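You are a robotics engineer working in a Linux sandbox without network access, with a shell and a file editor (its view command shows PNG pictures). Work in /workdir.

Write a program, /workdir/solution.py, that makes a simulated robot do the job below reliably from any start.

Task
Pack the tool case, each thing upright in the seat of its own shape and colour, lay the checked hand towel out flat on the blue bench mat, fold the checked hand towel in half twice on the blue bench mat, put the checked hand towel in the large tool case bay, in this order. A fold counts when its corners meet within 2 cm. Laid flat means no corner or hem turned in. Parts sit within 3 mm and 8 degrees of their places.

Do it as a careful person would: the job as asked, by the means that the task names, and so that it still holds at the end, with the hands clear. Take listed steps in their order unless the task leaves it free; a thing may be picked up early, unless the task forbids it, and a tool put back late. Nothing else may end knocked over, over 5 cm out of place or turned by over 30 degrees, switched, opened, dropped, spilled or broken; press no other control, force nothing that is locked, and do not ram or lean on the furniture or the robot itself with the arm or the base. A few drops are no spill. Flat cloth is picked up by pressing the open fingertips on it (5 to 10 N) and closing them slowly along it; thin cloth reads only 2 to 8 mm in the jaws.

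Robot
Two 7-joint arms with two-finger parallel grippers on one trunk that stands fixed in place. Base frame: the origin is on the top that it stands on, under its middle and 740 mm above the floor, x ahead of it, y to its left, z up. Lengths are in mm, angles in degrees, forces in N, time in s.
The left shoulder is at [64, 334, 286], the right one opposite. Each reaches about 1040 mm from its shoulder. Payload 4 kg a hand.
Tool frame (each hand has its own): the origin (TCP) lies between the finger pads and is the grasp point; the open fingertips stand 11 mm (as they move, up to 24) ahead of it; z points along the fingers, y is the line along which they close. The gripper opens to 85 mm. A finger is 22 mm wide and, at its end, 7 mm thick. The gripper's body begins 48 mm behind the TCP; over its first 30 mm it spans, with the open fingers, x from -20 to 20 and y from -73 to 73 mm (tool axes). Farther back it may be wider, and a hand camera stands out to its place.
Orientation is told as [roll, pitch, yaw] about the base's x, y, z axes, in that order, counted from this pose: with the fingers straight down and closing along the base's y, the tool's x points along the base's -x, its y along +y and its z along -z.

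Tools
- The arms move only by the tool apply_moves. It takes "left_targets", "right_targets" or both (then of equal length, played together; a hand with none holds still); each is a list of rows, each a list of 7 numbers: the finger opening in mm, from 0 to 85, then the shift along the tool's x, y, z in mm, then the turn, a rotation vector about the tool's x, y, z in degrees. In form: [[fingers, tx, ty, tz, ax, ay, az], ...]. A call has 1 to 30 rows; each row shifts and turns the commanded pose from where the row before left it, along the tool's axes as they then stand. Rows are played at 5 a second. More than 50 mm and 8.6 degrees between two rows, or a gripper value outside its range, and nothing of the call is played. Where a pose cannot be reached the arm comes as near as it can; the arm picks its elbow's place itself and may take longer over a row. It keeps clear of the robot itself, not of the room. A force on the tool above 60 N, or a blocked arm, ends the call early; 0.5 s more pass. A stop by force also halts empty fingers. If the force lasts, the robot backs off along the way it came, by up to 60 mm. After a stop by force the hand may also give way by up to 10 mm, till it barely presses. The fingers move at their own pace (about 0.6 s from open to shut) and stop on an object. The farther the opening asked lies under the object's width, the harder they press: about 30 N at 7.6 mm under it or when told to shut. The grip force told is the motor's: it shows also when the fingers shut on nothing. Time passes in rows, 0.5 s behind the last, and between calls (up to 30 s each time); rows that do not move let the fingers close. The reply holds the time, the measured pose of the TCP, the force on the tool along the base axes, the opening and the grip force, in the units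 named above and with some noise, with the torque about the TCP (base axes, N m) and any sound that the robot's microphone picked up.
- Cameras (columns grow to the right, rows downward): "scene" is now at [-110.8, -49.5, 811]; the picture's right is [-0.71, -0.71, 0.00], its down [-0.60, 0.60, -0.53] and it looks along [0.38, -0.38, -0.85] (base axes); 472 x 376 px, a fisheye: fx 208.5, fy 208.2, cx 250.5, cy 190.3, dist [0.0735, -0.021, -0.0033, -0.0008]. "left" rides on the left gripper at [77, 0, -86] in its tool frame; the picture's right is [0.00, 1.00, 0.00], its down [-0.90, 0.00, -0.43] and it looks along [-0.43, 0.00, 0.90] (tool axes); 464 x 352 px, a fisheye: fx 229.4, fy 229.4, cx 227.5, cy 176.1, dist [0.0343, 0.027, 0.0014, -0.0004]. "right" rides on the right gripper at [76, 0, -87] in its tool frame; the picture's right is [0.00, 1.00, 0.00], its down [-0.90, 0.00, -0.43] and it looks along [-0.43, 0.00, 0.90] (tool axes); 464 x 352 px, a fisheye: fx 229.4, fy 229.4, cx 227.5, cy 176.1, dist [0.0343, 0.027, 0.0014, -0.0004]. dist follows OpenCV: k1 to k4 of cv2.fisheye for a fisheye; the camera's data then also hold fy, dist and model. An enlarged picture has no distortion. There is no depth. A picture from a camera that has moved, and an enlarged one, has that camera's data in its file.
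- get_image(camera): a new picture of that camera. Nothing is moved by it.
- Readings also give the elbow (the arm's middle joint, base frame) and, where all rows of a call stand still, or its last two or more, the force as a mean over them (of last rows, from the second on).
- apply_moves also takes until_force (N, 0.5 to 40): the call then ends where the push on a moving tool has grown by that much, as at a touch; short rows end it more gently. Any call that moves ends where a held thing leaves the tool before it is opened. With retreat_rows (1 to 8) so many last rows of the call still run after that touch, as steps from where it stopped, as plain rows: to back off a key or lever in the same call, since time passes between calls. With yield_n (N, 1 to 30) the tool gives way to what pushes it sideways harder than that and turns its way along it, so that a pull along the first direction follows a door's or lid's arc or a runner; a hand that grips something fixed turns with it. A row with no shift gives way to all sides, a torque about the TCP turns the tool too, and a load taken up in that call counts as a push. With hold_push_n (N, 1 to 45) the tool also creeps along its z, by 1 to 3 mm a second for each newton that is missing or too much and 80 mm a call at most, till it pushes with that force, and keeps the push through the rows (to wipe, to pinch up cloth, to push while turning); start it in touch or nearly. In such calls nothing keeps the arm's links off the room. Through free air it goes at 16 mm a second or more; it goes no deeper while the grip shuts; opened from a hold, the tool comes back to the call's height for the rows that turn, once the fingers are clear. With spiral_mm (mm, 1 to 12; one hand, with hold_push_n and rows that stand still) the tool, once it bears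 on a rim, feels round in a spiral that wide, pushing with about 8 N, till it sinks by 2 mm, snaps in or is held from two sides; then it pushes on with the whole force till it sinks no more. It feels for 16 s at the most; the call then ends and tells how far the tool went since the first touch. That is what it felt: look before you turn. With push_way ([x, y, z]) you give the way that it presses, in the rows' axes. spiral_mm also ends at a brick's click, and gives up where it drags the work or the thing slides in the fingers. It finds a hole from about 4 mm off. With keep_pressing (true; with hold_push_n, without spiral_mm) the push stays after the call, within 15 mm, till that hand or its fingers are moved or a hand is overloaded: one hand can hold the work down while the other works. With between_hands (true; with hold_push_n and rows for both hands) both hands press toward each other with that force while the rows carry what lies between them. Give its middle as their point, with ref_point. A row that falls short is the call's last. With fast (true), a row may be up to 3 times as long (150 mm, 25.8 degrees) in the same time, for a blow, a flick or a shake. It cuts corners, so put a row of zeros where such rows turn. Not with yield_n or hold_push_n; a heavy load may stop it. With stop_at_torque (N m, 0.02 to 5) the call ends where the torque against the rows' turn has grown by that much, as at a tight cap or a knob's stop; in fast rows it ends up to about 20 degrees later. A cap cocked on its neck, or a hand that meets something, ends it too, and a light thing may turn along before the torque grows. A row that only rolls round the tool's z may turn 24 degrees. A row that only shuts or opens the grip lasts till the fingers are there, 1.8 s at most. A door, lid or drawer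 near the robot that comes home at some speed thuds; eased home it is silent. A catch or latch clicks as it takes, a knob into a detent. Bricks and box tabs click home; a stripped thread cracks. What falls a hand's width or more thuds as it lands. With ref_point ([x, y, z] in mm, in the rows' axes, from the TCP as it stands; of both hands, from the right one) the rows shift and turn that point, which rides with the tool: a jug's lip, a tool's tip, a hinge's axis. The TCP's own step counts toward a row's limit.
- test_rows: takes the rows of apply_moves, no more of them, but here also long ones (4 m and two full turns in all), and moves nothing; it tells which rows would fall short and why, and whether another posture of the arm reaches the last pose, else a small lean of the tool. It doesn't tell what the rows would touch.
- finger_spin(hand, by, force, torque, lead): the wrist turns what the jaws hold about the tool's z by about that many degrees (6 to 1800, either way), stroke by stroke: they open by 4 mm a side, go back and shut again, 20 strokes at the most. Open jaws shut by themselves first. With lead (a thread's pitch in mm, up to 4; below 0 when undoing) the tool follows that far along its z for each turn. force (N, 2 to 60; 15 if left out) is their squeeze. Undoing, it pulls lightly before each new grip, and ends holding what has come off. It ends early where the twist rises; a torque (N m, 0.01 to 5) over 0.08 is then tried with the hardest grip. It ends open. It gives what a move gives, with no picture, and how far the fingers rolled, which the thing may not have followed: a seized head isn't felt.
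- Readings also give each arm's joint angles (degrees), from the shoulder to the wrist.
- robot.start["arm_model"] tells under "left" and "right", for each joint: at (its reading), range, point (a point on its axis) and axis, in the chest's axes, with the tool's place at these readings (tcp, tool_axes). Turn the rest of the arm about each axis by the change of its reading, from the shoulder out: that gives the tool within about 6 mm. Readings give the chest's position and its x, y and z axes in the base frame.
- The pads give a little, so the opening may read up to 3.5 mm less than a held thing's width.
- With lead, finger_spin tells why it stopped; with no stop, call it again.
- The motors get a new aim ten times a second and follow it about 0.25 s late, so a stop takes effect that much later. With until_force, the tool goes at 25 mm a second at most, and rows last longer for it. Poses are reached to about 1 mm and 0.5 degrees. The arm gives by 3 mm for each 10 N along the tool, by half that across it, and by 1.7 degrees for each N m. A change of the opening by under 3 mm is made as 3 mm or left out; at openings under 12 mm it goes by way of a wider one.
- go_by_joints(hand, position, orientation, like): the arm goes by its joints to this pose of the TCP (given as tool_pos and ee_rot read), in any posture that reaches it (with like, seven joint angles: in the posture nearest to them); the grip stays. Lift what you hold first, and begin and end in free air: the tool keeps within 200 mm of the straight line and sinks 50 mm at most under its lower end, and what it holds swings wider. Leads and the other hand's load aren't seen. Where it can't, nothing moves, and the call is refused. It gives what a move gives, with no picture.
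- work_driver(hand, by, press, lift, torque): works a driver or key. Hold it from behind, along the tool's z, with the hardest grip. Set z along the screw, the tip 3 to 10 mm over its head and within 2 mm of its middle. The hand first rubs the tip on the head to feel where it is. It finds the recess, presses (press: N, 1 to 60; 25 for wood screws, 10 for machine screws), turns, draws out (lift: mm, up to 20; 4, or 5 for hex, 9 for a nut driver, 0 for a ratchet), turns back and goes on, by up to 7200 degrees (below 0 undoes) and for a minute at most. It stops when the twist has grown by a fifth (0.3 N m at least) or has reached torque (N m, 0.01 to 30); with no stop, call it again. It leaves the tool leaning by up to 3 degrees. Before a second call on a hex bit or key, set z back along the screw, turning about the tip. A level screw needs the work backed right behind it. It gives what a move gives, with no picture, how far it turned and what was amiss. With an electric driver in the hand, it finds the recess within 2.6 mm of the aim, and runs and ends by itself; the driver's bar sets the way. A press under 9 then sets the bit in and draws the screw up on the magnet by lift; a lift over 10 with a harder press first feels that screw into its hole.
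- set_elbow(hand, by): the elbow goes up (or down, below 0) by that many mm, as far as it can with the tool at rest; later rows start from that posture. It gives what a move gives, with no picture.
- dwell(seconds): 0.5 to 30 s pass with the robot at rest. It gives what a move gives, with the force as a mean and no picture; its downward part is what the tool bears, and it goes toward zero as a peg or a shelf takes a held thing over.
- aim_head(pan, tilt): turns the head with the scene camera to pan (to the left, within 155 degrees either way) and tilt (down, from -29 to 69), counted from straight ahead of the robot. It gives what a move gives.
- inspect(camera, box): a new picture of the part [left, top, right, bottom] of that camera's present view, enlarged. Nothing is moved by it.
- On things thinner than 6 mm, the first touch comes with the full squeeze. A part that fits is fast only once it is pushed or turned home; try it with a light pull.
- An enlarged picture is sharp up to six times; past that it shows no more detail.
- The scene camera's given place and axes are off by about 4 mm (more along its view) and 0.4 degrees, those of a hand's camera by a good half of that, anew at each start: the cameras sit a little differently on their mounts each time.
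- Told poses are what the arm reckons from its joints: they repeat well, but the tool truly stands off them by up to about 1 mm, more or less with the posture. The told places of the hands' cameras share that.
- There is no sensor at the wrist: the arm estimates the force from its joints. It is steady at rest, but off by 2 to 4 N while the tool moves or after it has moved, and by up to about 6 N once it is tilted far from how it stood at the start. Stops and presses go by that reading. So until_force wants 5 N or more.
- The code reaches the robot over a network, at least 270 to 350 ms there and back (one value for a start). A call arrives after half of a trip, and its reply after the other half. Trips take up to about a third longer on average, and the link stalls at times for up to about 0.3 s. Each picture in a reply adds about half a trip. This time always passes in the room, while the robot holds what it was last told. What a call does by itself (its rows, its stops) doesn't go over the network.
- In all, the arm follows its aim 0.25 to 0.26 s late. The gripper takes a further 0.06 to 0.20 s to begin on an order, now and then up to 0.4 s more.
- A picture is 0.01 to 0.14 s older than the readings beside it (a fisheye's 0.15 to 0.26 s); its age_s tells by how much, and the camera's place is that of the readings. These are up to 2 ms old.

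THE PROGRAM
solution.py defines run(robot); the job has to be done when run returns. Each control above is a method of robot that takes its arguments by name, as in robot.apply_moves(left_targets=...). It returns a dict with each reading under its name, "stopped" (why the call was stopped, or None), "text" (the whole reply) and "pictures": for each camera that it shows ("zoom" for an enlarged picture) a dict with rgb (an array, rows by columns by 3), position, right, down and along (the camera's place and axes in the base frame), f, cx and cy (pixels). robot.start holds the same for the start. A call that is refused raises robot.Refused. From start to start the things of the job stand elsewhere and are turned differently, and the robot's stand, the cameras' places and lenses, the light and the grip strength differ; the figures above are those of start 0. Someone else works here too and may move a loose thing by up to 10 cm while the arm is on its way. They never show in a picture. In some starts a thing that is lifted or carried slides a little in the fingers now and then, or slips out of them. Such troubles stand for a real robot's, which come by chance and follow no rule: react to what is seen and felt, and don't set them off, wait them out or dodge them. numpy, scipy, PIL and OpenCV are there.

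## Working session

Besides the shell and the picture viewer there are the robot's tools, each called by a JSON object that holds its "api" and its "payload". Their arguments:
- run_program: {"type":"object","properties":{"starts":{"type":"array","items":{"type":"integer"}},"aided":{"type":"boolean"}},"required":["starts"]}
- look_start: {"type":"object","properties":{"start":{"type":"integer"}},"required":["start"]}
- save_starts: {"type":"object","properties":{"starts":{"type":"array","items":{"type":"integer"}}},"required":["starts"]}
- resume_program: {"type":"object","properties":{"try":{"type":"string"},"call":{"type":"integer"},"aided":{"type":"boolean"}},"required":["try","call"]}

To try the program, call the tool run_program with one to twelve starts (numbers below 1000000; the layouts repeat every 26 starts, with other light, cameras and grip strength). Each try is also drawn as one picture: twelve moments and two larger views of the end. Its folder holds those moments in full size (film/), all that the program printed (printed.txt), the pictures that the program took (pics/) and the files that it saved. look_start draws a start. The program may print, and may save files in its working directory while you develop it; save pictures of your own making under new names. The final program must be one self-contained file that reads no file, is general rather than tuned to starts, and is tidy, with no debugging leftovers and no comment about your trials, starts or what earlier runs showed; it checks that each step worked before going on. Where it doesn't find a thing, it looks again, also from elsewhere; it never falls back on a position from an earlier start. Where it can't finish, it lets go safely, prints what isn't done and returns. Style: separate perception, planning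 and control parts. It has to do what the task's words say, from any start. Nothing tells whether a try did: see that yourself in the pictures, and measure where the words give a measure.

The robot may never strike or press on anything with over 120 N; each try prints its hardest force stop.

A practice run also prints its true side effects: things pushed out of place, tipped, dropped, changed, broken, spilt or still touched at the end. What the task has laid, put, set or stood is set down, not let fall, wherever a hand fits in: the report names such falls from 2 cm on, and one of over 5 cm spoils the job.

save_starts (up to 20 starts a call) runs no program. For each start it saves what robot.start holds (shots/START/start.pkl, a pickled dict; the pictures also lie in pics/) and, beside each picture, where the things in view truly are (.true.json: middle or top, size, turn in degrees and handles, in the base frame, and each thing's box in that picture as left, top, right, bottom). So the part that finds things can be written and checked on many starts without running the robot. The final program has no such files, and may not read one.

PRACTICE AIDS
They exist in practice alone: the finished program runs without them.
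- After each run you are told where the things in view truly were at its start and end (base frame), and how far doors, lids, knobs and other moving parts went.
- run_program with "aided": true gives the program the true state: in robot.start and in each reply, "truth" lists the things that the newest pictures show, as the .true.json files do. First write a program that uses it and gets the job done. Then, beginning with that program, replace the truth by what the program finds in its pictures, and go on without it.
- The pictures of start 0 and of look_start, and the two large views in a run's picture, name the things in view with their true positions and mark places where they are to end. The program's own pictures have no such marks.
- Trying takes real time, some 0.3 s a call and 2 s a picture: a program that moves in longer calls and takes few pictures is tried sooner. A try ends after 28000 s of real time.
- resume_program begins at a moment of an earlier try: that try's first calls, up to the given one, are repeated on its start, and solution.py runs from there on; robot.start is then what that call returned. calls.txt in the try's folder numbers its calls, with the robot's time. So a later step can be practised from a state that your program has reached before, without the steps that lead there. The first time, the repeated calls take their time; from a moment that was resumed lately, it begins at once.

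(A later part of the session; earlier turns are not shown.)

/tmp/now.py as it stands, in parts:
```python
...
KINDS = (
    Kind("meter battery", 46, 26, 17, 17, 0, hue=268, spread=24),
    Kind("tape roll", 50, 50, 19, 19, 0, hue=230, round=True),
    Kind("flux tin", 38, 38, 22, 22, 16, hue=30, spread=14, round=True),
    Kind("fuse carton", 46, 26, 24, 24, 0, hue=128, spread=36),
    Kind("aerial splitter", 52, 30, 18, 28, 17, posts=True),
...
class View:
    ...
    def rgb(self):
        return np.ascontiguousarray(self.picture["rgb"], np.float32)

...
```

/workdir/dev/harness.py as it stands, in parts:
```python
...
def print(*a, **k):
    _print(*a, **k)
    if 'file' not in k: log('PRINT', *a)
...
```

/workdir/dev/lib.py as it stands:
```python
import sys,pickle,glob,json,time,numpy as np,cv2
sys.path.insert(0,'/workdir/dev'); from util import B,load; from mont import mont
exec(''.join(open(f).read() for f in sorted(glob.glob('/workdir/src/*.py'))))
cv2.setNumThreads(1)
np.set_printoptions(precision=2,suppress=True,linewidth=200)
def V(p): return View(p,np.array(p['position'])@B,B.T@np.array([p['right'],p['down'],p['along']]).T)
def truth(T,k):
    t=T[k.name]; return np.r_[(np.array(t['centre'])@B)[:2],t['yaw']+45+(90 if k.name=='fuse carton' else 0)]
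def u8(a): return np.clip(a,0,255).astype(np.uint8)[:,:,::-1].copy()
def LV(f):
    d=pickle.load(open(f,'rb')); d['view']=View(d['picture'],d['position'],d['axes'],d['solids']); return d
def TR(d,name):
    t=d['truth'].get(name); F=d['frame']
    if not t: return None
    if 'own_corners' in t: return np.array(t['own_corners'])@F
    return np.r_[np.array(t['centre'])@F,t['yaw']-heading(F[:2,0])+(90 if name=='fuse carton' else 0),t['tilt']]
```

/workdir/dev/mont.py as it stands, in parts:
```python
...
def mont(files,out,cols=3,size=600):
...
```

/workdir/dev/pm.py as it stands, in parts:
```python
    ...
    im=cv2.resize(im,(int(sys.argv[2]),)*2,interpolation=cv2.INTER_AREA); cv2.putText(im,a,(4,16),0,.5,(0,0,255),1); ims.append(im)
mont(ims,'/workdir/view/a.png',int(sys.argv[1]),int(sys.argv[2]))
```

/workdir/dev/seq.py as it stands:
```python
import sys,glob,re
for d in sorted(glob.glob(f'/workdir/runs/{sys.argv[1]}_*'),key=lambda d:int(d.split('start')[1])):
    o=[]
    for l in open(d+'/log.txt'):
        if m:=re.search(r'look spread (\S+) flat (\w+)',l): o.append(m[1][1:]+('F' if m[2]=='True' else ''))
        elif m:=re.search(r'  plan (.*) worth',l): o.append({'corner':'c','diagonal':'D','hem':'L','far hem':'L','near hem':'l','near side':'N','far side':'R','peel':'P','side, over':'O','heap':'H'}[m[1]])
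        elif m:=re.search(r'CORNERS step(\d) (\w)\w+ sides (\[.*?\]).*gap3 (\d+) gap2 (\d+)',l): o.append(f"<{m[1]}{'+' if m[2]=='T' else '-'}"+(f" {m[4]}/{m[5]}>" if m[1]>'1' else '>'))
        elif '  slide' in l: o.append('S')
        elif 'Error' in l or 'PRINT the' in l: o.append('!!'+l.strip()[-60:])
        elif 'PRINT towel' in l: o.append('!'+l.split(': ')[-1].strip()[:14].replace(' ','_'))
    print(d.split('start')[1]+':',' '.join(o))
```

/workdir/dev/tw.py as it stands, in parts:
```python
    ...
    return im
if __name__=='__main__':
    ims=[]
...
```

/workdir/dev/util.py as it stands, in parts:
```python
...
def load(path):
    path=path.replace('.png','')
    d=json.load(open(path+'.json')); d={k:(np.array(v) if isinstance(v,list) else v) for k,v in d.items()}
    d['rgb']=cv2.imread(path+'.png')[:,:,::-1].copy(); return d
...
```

{"api": "run_program", "payload": {"starts": [21,22,23,24,25,14,1,4,5,10,15,2], "aided": true}}

```text
start 21: the program ran to its end; ended at 890 s after 561 calls; force stops 0; side effects: none; picture: runs/116_start21/film.png
truly, at the start (base frame, mm): solder reel middle [195.0, -539.0, 15.0], turned 109.0 degrees; signal finder middle [165.0, -433.0, 17.0], turned -172.0 degrees; flux tin middle [310.0, -557.0, 11.0], turned -43.0 degrees; aerial splitter middle [254.0, -506.0, 14.0], turned 16.0 degrees; fuse carton middle [359.0, -654.0, 12.0], turned 69.0 degrees; tape roll middle [480.0, -743.0, 10.0], turned -41.0 degrees; meter battery middle [570.0, -774.0, 9.0], turned 134.0 degrees; power adaptor middle [550.0, -850.0, 23.0], turned -30.0 degrees; checked hand towel middle [712.0, -272.0, 23.0], its own corners [[687.0, -334.0, 2.0], [583.0, -239.0, 2.0], [693.0, -216.0, 24.0], [830.0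, -296.0, 1.0]], 22% lying open; blue bench mat top [332.0, -269.0, 3.0], turned -45.0 degrees; large tool case bay top [552.0, -530.0, 5.0], turned -45.0 degrees; tool case middle [605.0, -583.0, 18.0], turned -45.0 degrees
truly, at the end (base frame, mm): signal finder middle [468.0, -346.0, 20.0], turned 135.0 degrees; aerial splitter middle [354.0, -462.0, 18.0], turned -34.0 degrees; fuse carton middle [524.0, -590.0, 17.0], turned 68.0 degrees; tape roll middle [668.0, -617.0, 24.0], turned -39.0 degrees; meter battery middle [600.0, -559.0, 18.0], turned -124.0 degrees; power adaptor middle [514.0, -518.0, 25.0], turned -24.0 degrees; checked hand towel middle [324.0, -152.0, 7.0], its own corners [[341.0, -263.0, 4.0], [347.0, -262.0, 5.0], [345.0, -269.0, 6.0], [345.0, -266.0, 8.0]], 26% lying open; blue bench mat top [332.0, -269.0, 3.0], turned -45.0 degrees; large tool case bay top [552.0, -530.0, 5.0], turned -45.0 degrees; tool case middle [605.0, -583.0, 18.0], turned -45.0 degrees
'enough' 4 7

start 22: the program ran to its end; ended at 1014 s after 619 calls; force stops 0; side effects: none; picture: runs/116_start22/film.png
truly, at the start (base frame, mm): solder reel middle [160.0, -375.0, 15.0], turned 119.0 degrees; signal finder middle [281.0, -532.0, 17.0], turned 45.0 degrees; flux tin middle [209.0, -469.0, 11.0], turned -24.0 degrees; aerial splitter middle [549.0, -761.0, 14.0], turned 53.0 degrees; fuse carton middle [368.0, -621.0, 12.0], turned -62.0 degrees; tape roll middle [466.0, -725.0, 10.0], turned -82.0 degrees; meter battery middle [503.0, -805.0, 9.0], turned 134.0 degrees; power adaptor middle [573.0, -825.0, 23.0], turned 52.0 degrees; checked hand towel middle [654.0, -186.0, 19.0], its own corners [[652.0, -258.0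, 1.0], [518.0, -201.0, 2.0], [593.0, -143.0, 18.0], [767.0, -150.0, 1.0]], 28% lying open; blue bench mat top [332.0, -269.0, 3.0], turned -45.0 degrees; large tool case bay top [552.0, -530.0, 5.0], turned -45.0 degrees; tool case middle [605.0, -583.0, 18.0], turned -45.0 degrees; lamp starter middle [-7.0, -78.0, 17.0], turned -45.0 degrees
truly, at the end (base frame, mm): solder reel middle [630.0, -740.0, 20.0], turned -167.0 degrees; signal finder middle [414.0, -502.0, 20.0], turned 46.0 degrees; flux tin middle [665.0, -705.0, 16.0], turned -38.0 degrees; aerial splitter middle [518.0, -535.0, 20.0], turned -75.0 degrees; meter battery middle [553.0, -571.0, 14.0], turned -90.0 degrees; power adaptor middle [466.0, -347.0, 26.0], turned 135.0 degrees; checked hand towel middle [320.0, -154.0, 7.0], its own corners [[340.0, -261.0, 4.0], [353.0, -259.0, 4.0], [344.0, -269.0, 7.0], [349.0, -265.0, 8.0]], 26% lying open; blue bench mat top [332.0, -269.0, 3.0], turned -45.0 degrees; large tool case bay top [552.0, -530.0, 5.0], turned -45.0 degrees; tool case middle [605.0, -583.0, 18.0], turned -45.0 degrees
towel, to be laid flat: the fingers hold no cloth
'enough' 4 10
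signal finder no grip is in reach

start 23: the program ran to its end; ended at 1214 s after 728 calls; force stops 0; side effects: none; picture: runs/116_start23/film.png
truly, at the start (base frame, mm): solder reel middle [173.0, -417.0, 15.0], turned -93.0 degrees; signal finder middle [244.0, -508.0, 17.0], turned 17.0 degrees; flux tin middle [375.0, -582.0, 11.0], turned -139.0 degrees; aerial splitter middle [306.0, -613.0, 14.0], turned -160.0 degrees; fuse carton middle [439.0, -711.0, 12.0], turned 113.0 degrees; tape roll middle [470.0, -785.0, 10.0], turned 112.0 degrees; meter battery middle [538.0, -748.0, 9.0], turned 92.0 degrees; power adaptor middle [568.0, -824.0, 23.0], turned -154.0 degrees; checked hand towel middle [713.0, -187.0, 24.0], its own corners [[728.0, -272.0, 1.0], [586.0, -213.0, 2.0], [663.0, -126.0, 23.0], [730.0, -200.0, 45.0]], 23% lying open; blue bench mat top [332.0, -269.0, 3.0], turned -45.0 degrees; large tool case bay top [552.0, -530.0, 5.0], turned -45.0 degrees
truly, at the end (base frame, mm): solder reel middle [631.0, -738.0, 20.0], turned -61.0 degrees; signal finder middle [412.0, -403.0, 20.0], turned -45.0 degrees; aerial splitter middle [440.0, -619.0, 15.0], turned 136.0 degrees; fuse carton middle [678.0, -589.0, 26.0], turned 133.0 degrees; tape roll middle [706.0, -660.0, 15.0], turned 69.0 degrees; meter battery middle [525.0, -602.0, 14.0], turned -11.0 degrees; power adaptor middle [519.0, -763.0, 20.0], turned 139.0 degrees; checked hand towel middle [381.0, -175.0, 9.0], its own corners [[592.0, -270.0, 9.0], [426.0, -243.0, 4.0], [160.0, -90.0, 1.0], [309.0, -263.0, 4.0]], 52% lying open; blue bench mat top [332.0, -269.0, 3.0], turned -45.0 degrees; large tool case bay top [552.0, -530.0, 5.0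], turned -45.0 degrees; tool case middle [605.0, -583.0, 18.0], turned -45.0 degrees
towel, to be laid flat: the fingers hold no cloth
'enough' 0 12

start 24: the program ran to its end; ended at 953 s after 576 calls; force stops 0; side effects: none; picture: runs/116_start24/film.png
truly, at the start (base frame, mm): solder reel middle [168.0, -433.0, 15.0], turned 125.0 degrees; signal finder middle [229.0, -505.0, 17.0], turned 48.0 degrees; flux tin middle [384.0, -625.0, 11.0], turned 109.0 degrees; aerial splitter middle [281.0, -562.0, 14.0], turned -155.0 degrees; fuse carton middle [414.0, -677.0, 12.0], turned -45.0 degrees; tape roll middle [469.0, -718.0, 10.0], turned -26.0 degrees; meter battery middle [509.0, -791.0, 9.0], turned 55.0 degrees; power adaptor middle [564.0, -816.0, 23.0], turned 48.0 degrees; checked hand towel middle [687.0, -207.0, 21.0], its own corners [[694.0, -305.0, 1.0], [556.0, -215.0, 2.0], [624.0, -142.0, 8.0], [807.0, -172.0, 25.0]], 28% lying open; blue bench mat top [332.0, -269.0, 3.0], turned -45.0 degrees; large tool case bay top [552.0, -530.0, 5.0], turned -45.0 degrees
truly, at the end (base frame, mm): signal finder middle [391.0, -511.0, 20.0], turned 31.0 degrees; flux tin middle [372.0, -575.0, 11.0], turned 107.0 degrees; aerial splitter middle [427.0, -449.0, 17.0], turned -58.0 degrees; fuse carton middle [429.0, -634.0, 13.0], turned -7.0 degrees; tape roll middle [699.0, -657.0, 23.0], turned -22.0 degrees; power adaptor middle [481.0, -513.0, 45.0], turned 135.0 degrees; checked hand towel middle [326.0, -150.0, 7.0], its own corners [[344.0, -259.0, 5.0], [350.0, -258.0, 5.0], [348.0, -266.0, 6.0], [349.0, -262.0, 8.0]], 28% lying open; blue bench mat top [332.0, -269.0, 3.0], turned -45.0 degrees; large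 tool case bay top [551.0, -531.0, 5.0], turned -45.0 degrees; tool case middle [604.0, -584.0, 18.0], turned -45.0 degrees
'enough' 4 9
signal finder a move was stopped: stopped in row 3 (right hand): the held thing left the tool; the commanded pose is now the measured one

start 25: the program ran to its end; ended at 1061 s after 627 calls; force stops 0; side effects: none; picture: runs/116_start25/film.png
truly, at the start (base frame, mm): solder reel middle [220.0, -488.0, 15.0], turned -132.0 degrees; signal finder middle [256.0, -559.0, 17.0], turned 31.0 degrees; flux tin middle [337.0, -610.0, 11.0], turned 31.0 degrees; aerial splitter middle [138.0, -438.0, 14.0], turned 156.0 degrees; fuse carton middle [375.0, -679.0, 12.0], turned -178.0 degrees; tape roll middle [500.0, -723.0, 10.0], turned -36.0 degrees; meter battery middle [526.0, -784.0, 9.0], turned 32.0 degrees; power adaptor middle [582.0, -840.0, 23.0], turned -173.0 degrees; checked hand towel middle [665.0, -214.0, 18.0], its own corners [[652.0, -283.0, 1.0], [538.0, -198.0, 2.0], [654.0, -143.0, 4.0], [761.0, -262.0, 1.0]], 30% lying open; blue bench mat top [332.0, -269.0, 3.0], turned -45.0 degrees; large tool case bay top [552.0, -530.0, 5.0], turned -45.0 degrees
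truly, at the end (base frame, mm): solder reel middle [413.0, -620.0, 14.0], turned -165.0 degrees; signal finder middle [389.0, -526.0, 20.0], turned 48.0 degrees; flux tin middle [575.0, -540.0, 24.0], turned 0.0 degrees; aerial splitter middle [660.0, -614.0, 19.0], turned 135.0 degrees; fuse carton middle [500.0, -574.0, 18.0], turned -24.0 degrees; tape roll middle [612.0, -661.0, 24.0], turned -48.0 degrees; meter battery middle [564.0, -684.0, 23.0], turned -35.0 degrees; power adaptor middle [496.0, -614.0, 44.0], turned 151.0 degrees; checked hand towel middle [346.0, -253.0, 4.0], its own corners [[302.0, -20.0, 4.0], [111.0, -209.0, 9.0], [387.0, -487.0, 11.0], [553.0, -298.0, 26.0]], 99% lying open; blue bench mat top [332.0, -269.0, 3.0], turned -45.0 degrees; large tool case bay top [552.0, -530.0, 5.0], turned -45.0 degrees; tool case middle [605.0, -583.0, 18.0], turned -45.0 degrees
towel, to be laid flat: the fingers hold no cloth
'enough' 0 12
signal finder no grip is in reach

start 14: the program ran to its end; ended at 578 s after 441 calls; force stops 0; side effects: none; picture: runs/116_start14/film.png
truly, at the start (base frame, mm): solder reel middle [5.0, -271.0, 15.0], turned -13.0 degrees; signal finder middle [-65.0, -215.0, 17.0], turned 124.0 degrees; flux tin middle [223.0, -438.0, 11.0], turned 27.0 degrees; aerial splitter middle [127.0, -410.0, 14.0], turned -10.0 degrees; fuse carton middle [190.0, -482.0, 12.0], turned -148.0 degrees; tape roll middle [259.0, -510.0, 10.0], turned -45.0 degrees; meter battery middle [297.0, -579.0, 9.0], turned 93.0 degrees; power adaptor middle [365.0, -635.0, 23.0], turned 117.0 degrees; checked hand towel middle [482.0, -15.0, 19.0], its own corners [[478.0, -87.0, 1.0], [355.0, -3.0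, 2.0], [428.0, 52.0, 3.0], [620.0, 15.0, 44.0]], 29% lying open; blue bench mat top [120.0, -57.0, 3.0], turned -45.0 degrees; large tool case bay top [339.0, -318.0, 5.0], turned -45.0 degrees; tool case middle [393.0, -371.0, 18.0], turned -45.0 degrees
truly, at the end (base frame, mm): solder reel middle [5.0, -271.0, 15.0], turned -13.0 degrees; signal finder middle [-65.0, -215.0, 17.0], turned 124.0 degrees; flux tin middle [493.0, -461.0, 23.0], turned 165.0 degrees; aerial splitter middle [127.0, -410.0, 14.0], turned -10.0 degrees; fuse carton middle [172.0, -356.0, 15.0], turned 99.0 degrees; tape roll middle [443.0, -409.0, 23.0], turned -62.0 degrees; meter battery middle [410.0, -444.0, 20.0], turned -135.0 degrees; power adaptor middle [179.0, -295.0, 26.0], turned 136.0 degrees; checked hand towel middle [482.0, -15.0, 19.0], its own corners [[478.0, -87.0, 1.0], [355.0, -3.0, 2.0], [428.0, 52.0, 3.0], [620.0, 15.0, 44.0]], 29% lying open; blue bench mat top [120.0, -57.0, 3.0], turned -45.0 degrees; large tool case bay top [339.0, -318.0, 5.0], turned -45.0 degrees; tool case middle [393.0, -371.0, 18.0], turned -45.0 degrees
towel, to be laid flat: no hold on it is in reach
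towel, to be laid flat: no hold on it is in reach
towel, to be laid flat: no hold on it is in reach
towel, to be laid flat: no hold on it is in reach
towel, to be laid flat: no hold on it is in reach
towel, to be laid flat: no hold on it is in reach
towel, to be laid flat: no hold on it is in reach
towel, to be laid flat: no hold on it is in reach
towel, to be laid flat: no hold on it is in reach
towel, to be laid flat: no hold on it is in reach
towel, to be laid flat: no hold on it is in reach
'enough' 0 12
power adaptor no grip is in reach
signal finder no grip is in reach
aerial splitter no grip is in reach
solder reel no grip is in reach

start 1: the program ran to its end; ended at 1124 s after 679 calls; force stops 0; side effects: none; picture: runs/116_start1/film.png
truly, at the start (base frame, mm): solder reel middle [183.0, -431.0, 15.0], turned -160.0 degrees; signal finder middle [272.0, -546.0, 17.0], turned 46.0 degrees; flux tin middle [234.0, -493.0, 11.0], turned 138.0 degrees; aerial splitter middle [393.0, -630.0, 14.0], turned 12.0 degrees; fuse carton middle [331.0, -584.0, 12.0], turned 70.0 degrees; tape roll middle [453.0, -687.0, 10.0], turned -71.0 degrees; meter battery middle [506.0, -786.0, 9.0], turned 42.0 degrees; power adaptor middle [582.0, -822.0, 23.0], turned 143.0 degrees; checked hand towel middle [736.0, -272.0, 18.0], its own corners [[732.0, -341.0, 1.0], [607.0, -272.0, 2.0], [673.0, -214.0, 22.0], [891.0, -256.0, 25.0]], 31% lying open; blue bench mat top [332.0, -269.0, 3.0], turned -45.0 degrees; large tool case bay top [552.0, -530.0, 5.0], turned -45.0 degrees; tool case middle [605.0, -583.0, 18.0], turned -45.0 degrees
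truly, at the end (base frame, mm): solder reel middle [558.0, -619.0, 34.0], turned -174.0 degrees; signal finder middle [648.0, -521.0, 37.0], turned 135.0 degrees; flux tin middle [411.0, -404.0, 16.0], turned 130.0 degrees; aerial splitter middle [574.0, -582.0, 19.0], turned -38.0 degrees; fuse carton middle [349.0, -340.0, 17.0], turned 47.0 degrees; tape roll middle [704.0, -659.0, 20.0], turned -77.0 degrees; meter battery middle [537.0, -599.0, 14.0], turned 137.0 degrees; power adaptor middle [578.0, -682.0, 44.0], turned 164.0 degrees; checked hand towel middle [310.0, -294.0, 5.0], its own corners [[518.0, -376.0, 4.0], [451.0, -408.0, 23.0], [165.0, -148.0, 6.0], [253.0, -85.0, 15.0]], 66% lying open; blue bench mat top [332.0, -269.0, 3.0], turned -45.0 degrees; large tool case bay top [552.0, -530.0, 5.0], turned -45.0 degrees; tool case middle [605.0, -583.0, 18.0], turned -45.0 degrees
towel, to be laid flat: the fingers hold no cloth
'enough' 0 12
aerial splitter no grip is in reach

start 4: the program ran to its end; ended at 1149 s after 655 calls; force stops 0; side effects: none; picture: runs/116_start4/film.png
truly, at the start (base frame, mm): solder reel middle [238.0, -555.0, 15.0], turned 25.0 degrees; signal finder middle [226.0, -458.0, 17.0], turned 139.0 degrees; flux tin middle [379.0, -594.0, 11.0], turned 162.0 degrees; aerial splitter middle [161.0, -483.0, 14.0], turned 138.0 degrees; fuse carton middle [413.0, -667.0, 12.0], turned 30.0 degrees; tape roll middle [446.0, -738.0, 10.0], turned -50.0 degrees; meter battery middle [519.0, -757.0, 9.0], turned 53.0 degrees; power adaptor middle [572.0, -847.0, 23.0], turned 123.0 degrees; checked hand towel middle [736.0, -211.0, 25.0], its own corners [[736.0, -271.0, 1.0], [607.0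, -192.0, 2.0], [699.0, -164.0, 23.0], [861.0, -225.0, 52.0]], 21% lying open; blue bench mat top [332.0, -269.0, 3.0], turned -45.0 degrees; large tool case bay top [552.0, -530.0, 5.0], turned -45.0 degrees
truly, at the end (base frame, mm): solder reel middle [632.0, -700.0, 29.0], turned 0.0 degrees; signal finder middle [477.0, -422.0, 37.0], turned -30.0 degrees; flux tin middle [594.0, -685.0, 24.0], turned 135.0 degrees; aerial splitter middle [410.0, -403.0, 17.0], turned 135.0 degrees; fuse carton middle [609.0, -614.0, 44.0], turned 46.0 degrees; tape roll middle [630.0, -638.0, 24.0], turned -51.0 degrees; meter battery middle [557.0, -626.0, 27.0], turned 135.0 degrees; power adaptor middle [509.0, -593.0, 25.0], turned 128.0 degrees; checked hand towel middle [324.0, -155.0, 7.0], its own corners [[343.0, -263.0, 4.0], [350.0, -264.0, 4.0], [348.0, -270.0, 6.0], [350.0, -266.0, 8.0]], 26% lying open; blue bench mat top [332.0, -269.0, 3.0], turned -45.0 degrees; large tool case bay top [552.0, -530.0, 5.0], turned -45.0 degrees; tool case middle [605.0, -583.0, 18.0], turned -45.0 degrees
towel, to be laid flat: the fingers hold no cloth
'enough' 4 11

start 5: the program ran to its end; ended at 1141 s after 659 calls; force stops 0; side effects: none; picture: runs/116_start5/film.png
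truly, at the start (base frame, mm): solder reel middle [184.0, -495.0, 15.0], turned 69.0 degrees; signal finder middle [256.0, -540.0, 17.0], turned 43.0 degrees; flux tin middle [287.0, -605.0, 11.0], turned -20.0 degrees; aerial splitter middle [351.0, -658.0, 14.0], turned 45.0 degrees; fuse carton middle [383.0, -687.0, 12.0], turned 138.0 degrees; tape roll middle [455.0, -695.0, 10.0], turned -132.0 degrees; meter battery middle [491.0, -750.0, 9.0], turned 70.0 degrees; power adaptor middle [558.0, -808.0, 23.0], turned 44.0 degrees; checked hand towel middle [696.0, -190.0, 22.0], its own corners [[689.0, -255.0, 1.0], [564.0, -183.0, 2.0], [660.0, -127.0, 1.0], [811.0, -204.0, 1.0]], 27% lying open; blue bench mat top [332.0, -269.0, 3.0], turned -45.0 degrees; large tool case bay top [552.0, -530.0, 5.0], turned -45.0 degrees
truly, at the end (base frame, mm): solder reel middle [372.0, -469.0, 17.0], turned -2.0 degrees; signal finder middle [704.0, -575.0, 22.0], turned -45.0 degrees; aerial splitter middle [608.0, -671.0, 31.0], turned -155.0 degrees; fuse carton middle [564.0, -602.0, 17.0], turned 110.0 degrees; power adaptor middle [470.0, -487.0, 59.0], turned -54.0 degrees; checked hand towel middle [328.0, -153.0, 7.0], its own corners [[340.0, -263.0, 7.0], [363.0, -264.0, 4.0], [358.0, -266.0, 7.0], [348.0, -264.0, 8.0]], 26% lying open; blue bench mat top [332.0, -269.0, 3.0], turned -45.0 degrees; large tool case bay top [552.0, -530.0, 5.0], turned -45.0 degrees; tool case middle [605.0, -583.0, 18.0], turned -45.0 degrees
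towel, to be laid flat: the fingers hold no cloth
'enough' 4 11

start 10: the program ran to its end; ended at 1032 s after 641 calls; force stops 0; side effects: none; picture: runs/116_start10/film.png
truly, at the start (base frame, mm): solder reel middle [204.0, -430.0, 15.0], turned 37.0 degrees; signal finder middle [255.0, -528.0, 17.0], turned 34.0 degrees; flux tin middle [347.0, -566.0, 11.0], turned -24.0 degrees; aerial splitter middle [331.0, -660.0, 14.0], turned -132.0 degrees; fuse carton middle [392.0, -722.0, 12.0], turned 119.0 degrees; tape roll middle [486.0, -718.0, 10.0], turned 55.0 degrees; meter battery middle [437.0, -632.0, 9.0], turned 139.0 degrees; power adaptor middle [558.0, -804.0, 23.0], turned 163.0 degrees; checked hand towel middle [674.0, -198.0, 19.0], its own corners [[642.0, -291.0, 3.0], [530.0, -177.0, 2.0], [631.0, -108.0, 1.0], [776.0, -199.0, 3.0]], 30% lying open; blue bench mat top [332.0, -269.0, 3.0], turned -45.0 degrees; large tool case bay top [552.0, -530.0, 5.0], turned -45.0 degrees
truly, at the end (base frame, mm): solder reel middle [452.0, -409.0, 17.0], turned 43.0 degrees; signal finder middle [705.0, -574.0, 22.0], turned -45.0 degrees; flux tin middle [650.0, -695.0, 25.0], turned -16.0 degrees; aerial splitter middle [591.0, -671.0, 24.0], turned -45.0 degrees; fuse carton middle [477.0, -667.0, 12.0], turned 152.0 degrees; tape roll middle [531.0, -741.0, 10.0], turned -19.0 degrees; meter battery middle [625.0, -645.0, 14.0], turned 135.0 degrees; power adaptor middle [368.0, -566.0, 32.0], turned -102.0 degrees; checked hand towel middle [551.0, -524.0, 11.0], its own corners [[443.0, -542.0, 9.0], [447.0, -542.0, 18.0], [439.0, -537.0, 6.0], [442.0, -537.0, 8.0]], 24% lying open; blue bench mat top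 [332.0, -269.0, 3.0], turned -45.0 degrees; large tool case bay top [552.0, -529.0, 5.0], turned -45.0 degrees; tool case middle [606.0, -582.0, 18.0], turned -45.0 degrees
'enough' 4 8
fuse carton no grip is in reach

start 15: the program ran to its end; ended at 1210 s after 709 calls; force stops 0; side effects: none; picture: runs/116_start15/film.png
truly, at the start (base frame, mm): solder reel middle [206.0, -446.0, 15.0], turned 4.0 degrees; signal finder middle [249.0, -516.0, 17.0], turned 45.0 degrees; flux tin middle [349.0, -559.0, 11.0], turned 72.0 degrees; aerial splitter middle [307.0, -617.0, 14.0], turned -62.0 degrees; fuse carton middle [358.0, -672.0, 12.0], turned 53.0 degrees; tape roll middle [423.0, -730.0, 10.0], turned -45.0 degrees; meter battery middle [507.0, -778.0, 9.0], turned 57.0 degrees; power adaptor middle [585.0, -815.0, 23.0], turned -62.0 degrees; checked hand towel middle [692.0, -292.0, 19.0], its own corners [[651.0, -366.0, 1.0], [577.0, -237.0, 2.0], [642.0, -231.0, 19.0], [774.0, -297.0, 4.0]], 25% lying open; blue bench mat top [332.0, -269.0, 3.0], turned -45.0 degrees; large tool case bay top [552.0, -530.0, 5.0], turned -45.0 degrees; tool case middle [605.0, -583.0, 18.0], turned -45.0 degrees
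truly, at the end (base frame, mm): solder reel middle [368.0, -469.0, 17.0], turned 44.0 degrees; signal finder middle [466.0, -346.0, 20.0], turned -45.0 degrees; flux tin middle [386.0, -645.0, 11.0], turned -162.0 degrees; aerial splitter middle [462.0, -579.0, 20.0], turned -47.0 degrees; fuse carton middle [728.0, -578.0, 23.0], turned -79.0 degrees; tape roll middle [471.0, -742.0, 10.0], turned -36.0 degrees; meter battery middle [527.0, -642.0, 18.0], turned 38.0 degrees; power adaptor middle [581.0, -669.0, 38.0], turned -34.0 degrees; checked hand towel middle [322.0, -153.0, 7.0], its own corners [[340.0, -263.0, 7.0], [332.0, -263.0, 4.0], [351.0, -264.0, 19.0], [349.0, -265.0, 8.0]], 26% lying open; blue bench mat top [332.0, -269.0, 3.0], turned -45.0 degrees; large tool case bay top [552.0, -530.0, 5.0], turned -45.0 degrees; tool case middle [605.0, -583.0, 18.0], turned -45.0 degrees
towel, to be laid flat: the fingers hold no cloth
towel, to be laid flat: the fingers hold no cloth
'enough' 4 14

start 2: the program ran to its end; ended at 933 s after 565 calls; force stops 0; side effects: none; picture: runs/116_start2/film.png
truly, at the start (base frame, mm): solder reel middle [227.0, -470.0, 15.0], turned -146.0 degrees; signal finder middle [272.0, -550.0, 17.0], turned 72.0 degrees; flux tin middle [182.0, -400.0, 11.0], turned -103.0 degrees; aerial splitter middle [335.0, -629.0, 14.0], turned -76.0 degrees; fuse carton middle [445.0, -650.0, 12.0], turned -127.0 degrees; tape roll middle [431.0, -732.0, 10.0], turned -99.0 degrees; meter battery middle [526.0, -777.0, 9.0], turned -133.0 degrees; power adaptor middle [566.0, -833.0, 23.0], turned -47.0 degrees; checked hand towel middle [669.0, -272.0, 19.0], its own corners [[649.0, -323.0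, 1.0], [561.0, -227.0, 2.0], [594.0, -211.0, 1.0], [771.0, -286.0, 1.0]], 21% lying open; blue bench mat top [332.0, -269.0, 3.0], turned -45.0 degrees; large tool case bay top [552.0, -530.0, 5.0], turned -45.0 degrees
truly, at the end (base frame, mm): solder reel middle [409.0, -404.0, 18.0], turned -148.0 degrees; signal finder middle [474.0, -534.0, 39.0], turned 93.0 degrees; flux tin middle [636.0, -761.0, 32.0], turned -120.0 degrees; aerial splitter middle [658.0, -613.0, 23.0], turned -45.0 degrees; fuse carton middle [687.0, -661.0, 25.0], turned 16.0 degrees; tape roll middle [566.0, -661.0, 29.0], turned -121.0 degrees; meter battery middle [622.0, -644.0, 14.0], turned -45.0 degrees; power adaptor middle [442.0, -650.0, 20.0], turned -45.0 degrees; checked hand towel middle [319.0, -156.0, 6.0], its own corners [[339.0, -272.0, 9.0], [343.0, -266.0, 12.0], [333.0, -267.0, 4.0], [340.0, -268.0, 4.0]], 26% lying open; blue bench mat top [332.0, -269.0, 3.0], turned -45.0 degrees; large tool case bay top [549.0, -529.0, 5.0], turned -45.0 degrees; tool case middle [602.0, -582.0, 18.0], turned -45.0 degrees
'enough' 4 9
aerial splitter it doesn't sit in its seat
```

```bash
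cd /workdir; python3 dev/seq.py 116 | cut -c1-260; python3 dev/folds.py 116 | cut -c1-200 | head -70
```

```text
1: .29 c .46 D .54 L .70 c .50 D .54 c .58 D .53 l .95 R !the_fingers_ho .43 L .39 l .65
2: .20 c .55 D .55 l .96 R .95 S .00F <1+> .00F <2+ 0/0> .51 <3+ 5/4> .26 <4+ 13/10>
4: .23 c .42 l .51 D .53 l !the_fingers_ho .54 l .77 L .95 S .00F <1+> .00F <2+ 0/0> .51 <3+ 4/4> .26 <4+ 9/9>
5: .27 c .51 D .55 l .95 R !the_fingers_ho .96 N .95 R .94 S .99F <1+> .99F <2+ 0/0> .50 <3+ 3/3> .26 <4+ 23/23>
10: .29 c .46 c .62 L .66 l .00F <1+> .01F <2+ 0/0> .51 <3+ 7/2> .26 <4+ 14/7> .26 <4+ 14/7> .22 <5+ 15/9>
14: .30 !no_hold_on_it_ .29 !no_hold_on_it_ .29 !no_hold_on_it_ .29 !no_hold_on_it_ .29 !no_hold_on_it_ .29 !no_hold_on_it_ .29 !no_hold_on_it_ .29 !no_hold_on_it_ .29 !no_hold_on_it_ .29 !no_hold_on_it_ .29 !no_hold_on_it_ .29
15: .22 c .47 D .54 l .97 R .91 S .92 N !the_fingers_ho .89 O !the_fingers_ho .89 O .82 R .91 S .01F <1+> .01F <2+ 0/0> .51 <3+ 11/3> .27 <4+ 24/19>
21: .21 c .63 L .94 S .99F <1+> .99F <2+ 0/0> .51 <3+ 5/2> .26 <4+ 7/7>
22: .27 c !the_fingers_ho .27 c .50 D .55 l .92 R .96 S .00F <1+> .00F <2+ 0/0> .51 <3+ 5/4> .26 <4+ 14/13>
23: .24 c .48 D .57 l .96 R .91 S .92 O .01F <1+> .01F <2+ 0/0> .52 <3+ 13/4> .27 <4- 15/15> <3- 15/15> P .51 D !the_fingers_ho .51
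24: .27 c .51 D .59 l .96 R .96 S .00F <1+> .00F <2+ 0/0> .51 <3+ 3/3> .27 <4+ 8/8>
25: .29 c .71 D .59 l !the_fingers_ho .58 l .81 R .88 O .82 L .95 S .00 N .98 R .97 S .01
2 c131 flat [386,275,387,275] [4,4,9,4] top 12
2 c149 iron T [388,275,388,276] [4,4,6,4] top 12
2 c169  F1 T [396,139,394,138] w [2.8,2.8] top [227,40,6] [624,52,9] bottom-top [1,1,-2] [1,-4,-2] gap 5 z 14
2 c192   F2 T [201,140,202,138] w [3.2,4.8] gathered 26 24 top [430,58,12] next [2,-7,-3] [0,-4,-8] [-6,-8,-8] GAP 13 z 19
4 c170 flat [391,273,388,273] [4,4,4,4] top 13
4 c188 iron T [390,275,389,273] [4,4,4,4] top 14
4 c208  F1 T [397,137,393,138] w [2.4,2.7] top [229,44,6] [624,43,6] bottom-top [1,0,-2] [3,-1,-2] gap 4 z 16
4 c231   F2 T [199,139,202,139] w [3.1,6.5] gathered 23 19 top [436,60,8] next [1,-4,-2] [-2,1,-4] [-8,-3,-4] GAP 9 z 17
5 c171 flat [386,273,389,273] [6,4,4,9] top 12
5 c189 iron T [387,273,389,273] [5,4,4,5] top 9
5 c209  F1 T [392,134,389,139] w [2.9,2.9] top [228,44,8] [624,43,6] bottom-top [2,0,-1] [2,2,0] gap 3 z 11
5 c232   F2 T [206,141,200,137] w [4.3,4.0] gathered 28 25 top [433,60,8] next [8,6,-1] [10,11,-4] [-7,-5,-1] GAP 24 z 32
10 c117 flat [390,275,392,274] [4,4,22,4] top 22
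10 c135 iron T [391,275,392,273] [4,4,9,4] top 9
10 c155  F1 T [396,138,398,138] w [2.9,2.9] top [226,43,9] [619,46,11] bottom-top [1,2,-2] [3,0,-7] gap 7 z 11
10 c178   F2 T [201,140,201,138] w [3.2,5.8] gathered 23 22 top [431,60,17] next [2,0,-11] [1,-1,-13] [-3,-5,-13] GAP 14 z 19
10 c641   BAY T [137,190,134,166] w [34.6,8.3] top [699,-67,18] next [-2,-3,-9] [-7,0,-10] [-9,-2,-12] GAP 15 z 41
15 c223 flat [388,276,391,278] [4,20,13,11] top 20
15 c241 iron T [389,277,391,276] [4,17,12,10] top 17
15 c261  F1 T [396,136,398,138] w [2.9,2.9] top [226,43,5] [623,45,15] bottom-top [2,2,-1] [-2,0,-11] gap 11 z 15
15 c283   F2 T [203,146,200,137] w [4.0,5.2] gathered 24 22 top [435,63,19] next [-1,-2,-11] [-9,-7,-12] [-14,-13,-15] GAP 24 z 19
21 c88 flat [386,274,385,271] [7,4,4,4] top 13
21 c106 iron T [385,274,386,271] [7,4,4,4] top 11
21 c126  F1 T [397,138,392,138] w [2.8,2.8] top [229,42,16] [625,39,5] bottom-top [-2,1,-4] [-1,-1,-1] gap 5 z 16
21 c149   F2 T [200,139,200,138] w [2.8,4.5] gathered 27 23 top [432,53,8] next [3,-3,-2] [-1,4,-3] [-4,-1,-4] GAP 8 z 18
22 c144 flat [389,273,389,272] [6,16,4,5] top 16
22 c162 iron T [390,274,390,272] [4,14,4,4] top 14
22 c182  F1 T [398,138,396,139] w [2.8,2.8] top [227,42,7] [624,38,6] bottom-top [4,2,-3] [1,3,0] gap 5 z 13
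22 c205   F2 T [202,144,200,136] w [3.2,3.9] gathered 27 23 top [434,57,8] next [0,-6,-1] [-1,8,-4] [-9,-3,-4] GAP 14 z 25
23 c154 flat [388,276,390,276] [25,16,16,19] top 25
23 c172 iron T [388,276,390,277] [15,13,9,13] top 16
23 c192  F1 T [399,137,394,141] w [2.9,2.9] top [227,45,17] [624,41,9] bottom-top [1,-3,-13] [2,0,-5] gap 13 z 17
23 c214   F2 F [205,151,199,135] w [4.0,3.6] gathered 26 25 top [433,53,15] next [3,2,-9] [-3,-9,-9] [-11,-3,-11] GAP 16 z 20
24 c133 flat [387,276,391,273] [4,4,4,4] top 12
24 c151 iron T [387,276,392,273] [4,4,4,4] top 14
24 c171  F1 T [394,140,396,138] w [2.9,2.9] top [229,45,5] [625,42,6] bottom-top [1,3,-1] [2,-1,-2] gap 3 z 12
24 c194   F2 T [201,140,202,140] w [2.9,5.2] gathered 28 23 top [432,60,8] next [2,-4,-2] [-2,3,-3] [-5,-2,-3] GAP 8 z 19
```

```bash
cd /workdir; python3 - <<'E'
import glob,pickle,collections,numpy as np
T=collections.defaultdict(list)
for f in sorted(glob.glob('runs/116_*/samples.pkl')):
    for s in pickle.load(open(f,'rb')):
        T[s['kind'],s['onmat']].append(f"{s['truth'][4]:.0f}/{s['truth'][2]:.0f}")
for k in sorted(T): print(k,' '.join(sorted(T[k],key=lambda x:int(x.split('/')[0]))))
E
```

```text
('aerial splitter', False) 0/19 0/19 0/17 0/19 0/17 0/17 24/24 28/32 90/20 90/20 90/15
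('aerial splitter', True) 0/17 1/18 77/29 90/18
('flux tin', False) 0/25 0/11 0/11 1/16 5/13 78/32 90/24 90/24 155/23 163/21 180/11 180/25
('flux tin', True) 2/16
('fuse carton', False) 0/12 0/17 0/26 2/17 9/44 14/23 88/15 90/27 90/13 90/18 90/31 180/17
('meter battery', False) 0/14 0/14 0/45 0/39 44/27 90/18 90/18 162/20 166/19 180/14 180/14 180/14
('meter battery', True) 0/12
('power adaptor', False) 0/26 0/28 0/59 28/44 35/32 42/45 47/44 90/38 90/20 90/25 90/20 90/25
('signal finder', False) 0/17 0/20 0/20 0/20 0/20 0/20 0/20 0/22 0/17 22/39 24/37
('signal finder', True) 0/20 0/20 0/20 0/20 25/37
('solder reel', False) 0/15 0/15 0/15 0/18 0/29 0/15 0/15 0/18 0/29 0/18 71/34 90/14
('solder reel', True) 90/17 90/17 90/17
('tape roll', False) 0/10 0/24 0/24 0/10 0/24 1/24 14/20 21/23 21/23 24/27 44/29 62/26 180/10
```

```bash
cd /workdir/dev; cat > sm.py <<'E'
from lib import *
import glob
def samples(runs=('116',)):
    out=[]
    for r in runs:
      for f in sorted(glob.glob(f'/workdir/runs/{r}_*/samples.pkl')):
        for s in pickle.load(open(f,'rb')):
            s['dir']=f[:-12]; s['name']=f.split('/')[3].replace('_start',':')+':'+str(s['wide']); out.append(s)
    return out
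def SV(s,n): return LV(f"{s['dir']}/views/{n:04d}.pkl")['view']
def KD(n): return next(k for k in KINDS if k.name==n)
if __name__=='__main__':
    ims=[]
    for s in [s for s in samples() if sys.argv[1] in s['kind'] and s['truth'][4]>3][:int(sys.argv[2])]:
        for i,n in enumerate(([s['wide']]+s['views']+[s['wide']]*5)[:6]):
            im=cv2.resize(u8(SV(s,n).rgb),(260,260),interpolation=cv2.INTER_AREA)
            if i==0: cv2.putText(im,f"{s['name']} t{s['truth'][4]:.0f}",(4,16),0,.5,(0,0,255),1)
            ims.append(im)
    mont(ims,'/workdir/view/a.png',6,260)
E
python3 sm.py splitter 7
```

```text
(no output)
```

View /workdir/view/a.png

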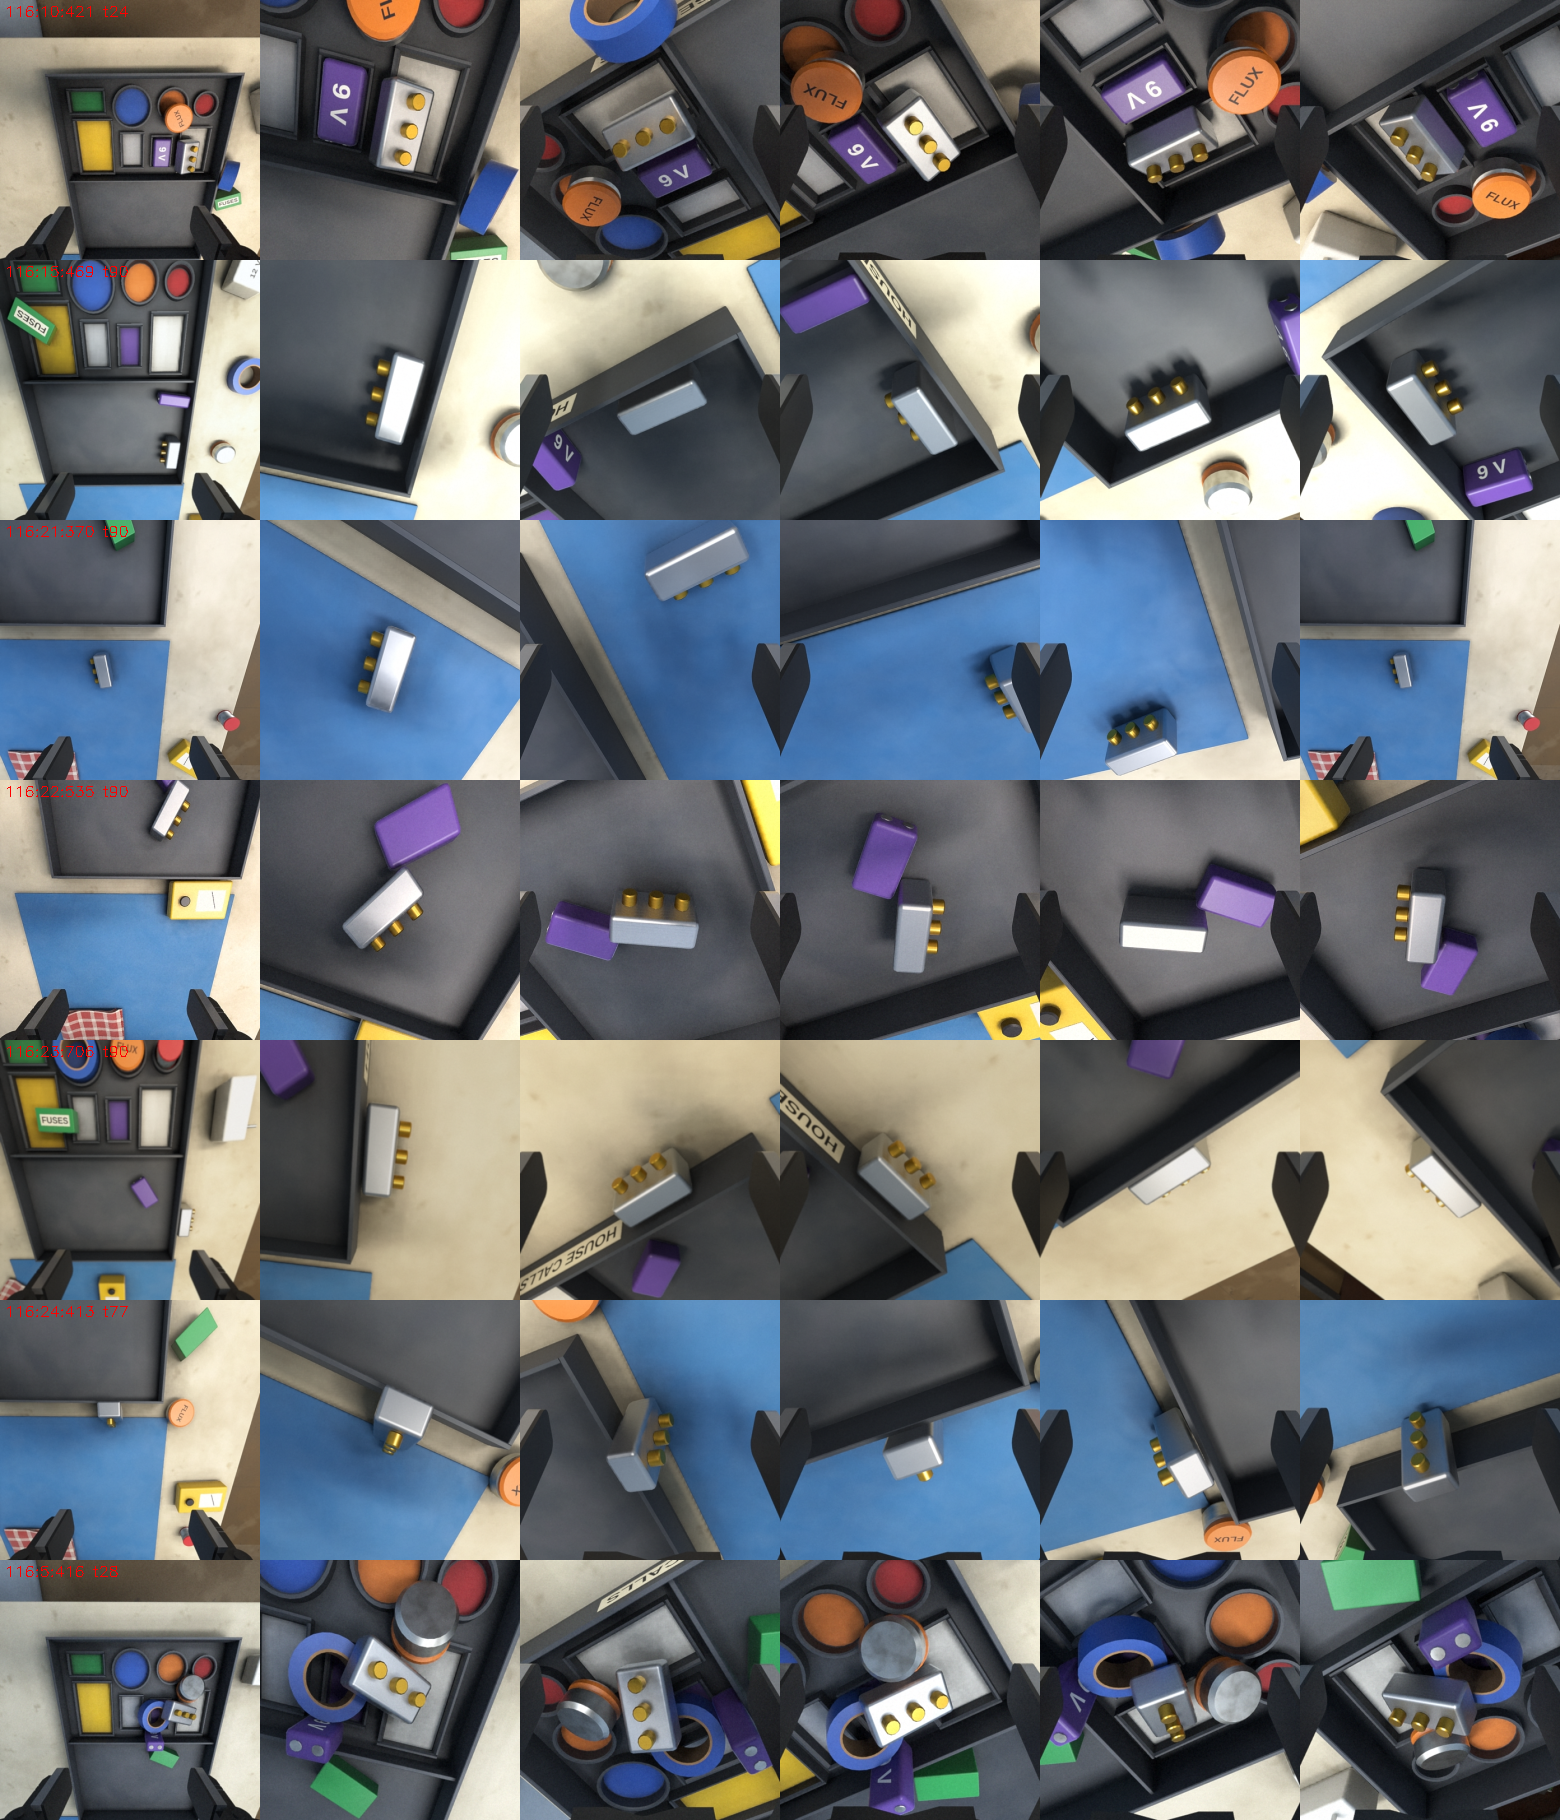

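```bash
cd /workdir/dev; cat > sm2.py <<'E'
from sm import *
ims=[]
for k,idx in (('tin',(1,2,4,5)),('adaptor',(0,2,4,5)),('reel',(0,2,4))):
    S=[s for s in samples() if k in s['kind'] and s['truth'][4]>3]
    for s in [S[i] for i in idx if i<len(S)]:
        for i,n in enumerate((s['views']+[s['wide']]*5)[:4]):
            im=cv2.resize(u8(SV(s,n).rgb),(200,200),interpolation=cv2.INTER_AREA)
            if i==0: cv2.putText(im,f"{s['name']} t{s['truth'][4]:.0f}",(4,16),0,.5,(0,0,255),1)
            ims.append(im)
mont(ims,'/workdir/view/a.png',8,200)
E
python3 sm2.py; python3 -c "
from sm import *
s=samples()[0]; v=SV(s,s['views'][0]); print(v.rgb.shape,v.picture['f'],v.position,len(samples()))"
```

```text
(464, 464, 3) 435.1 [796.49 -36.77 198.18] 109
```

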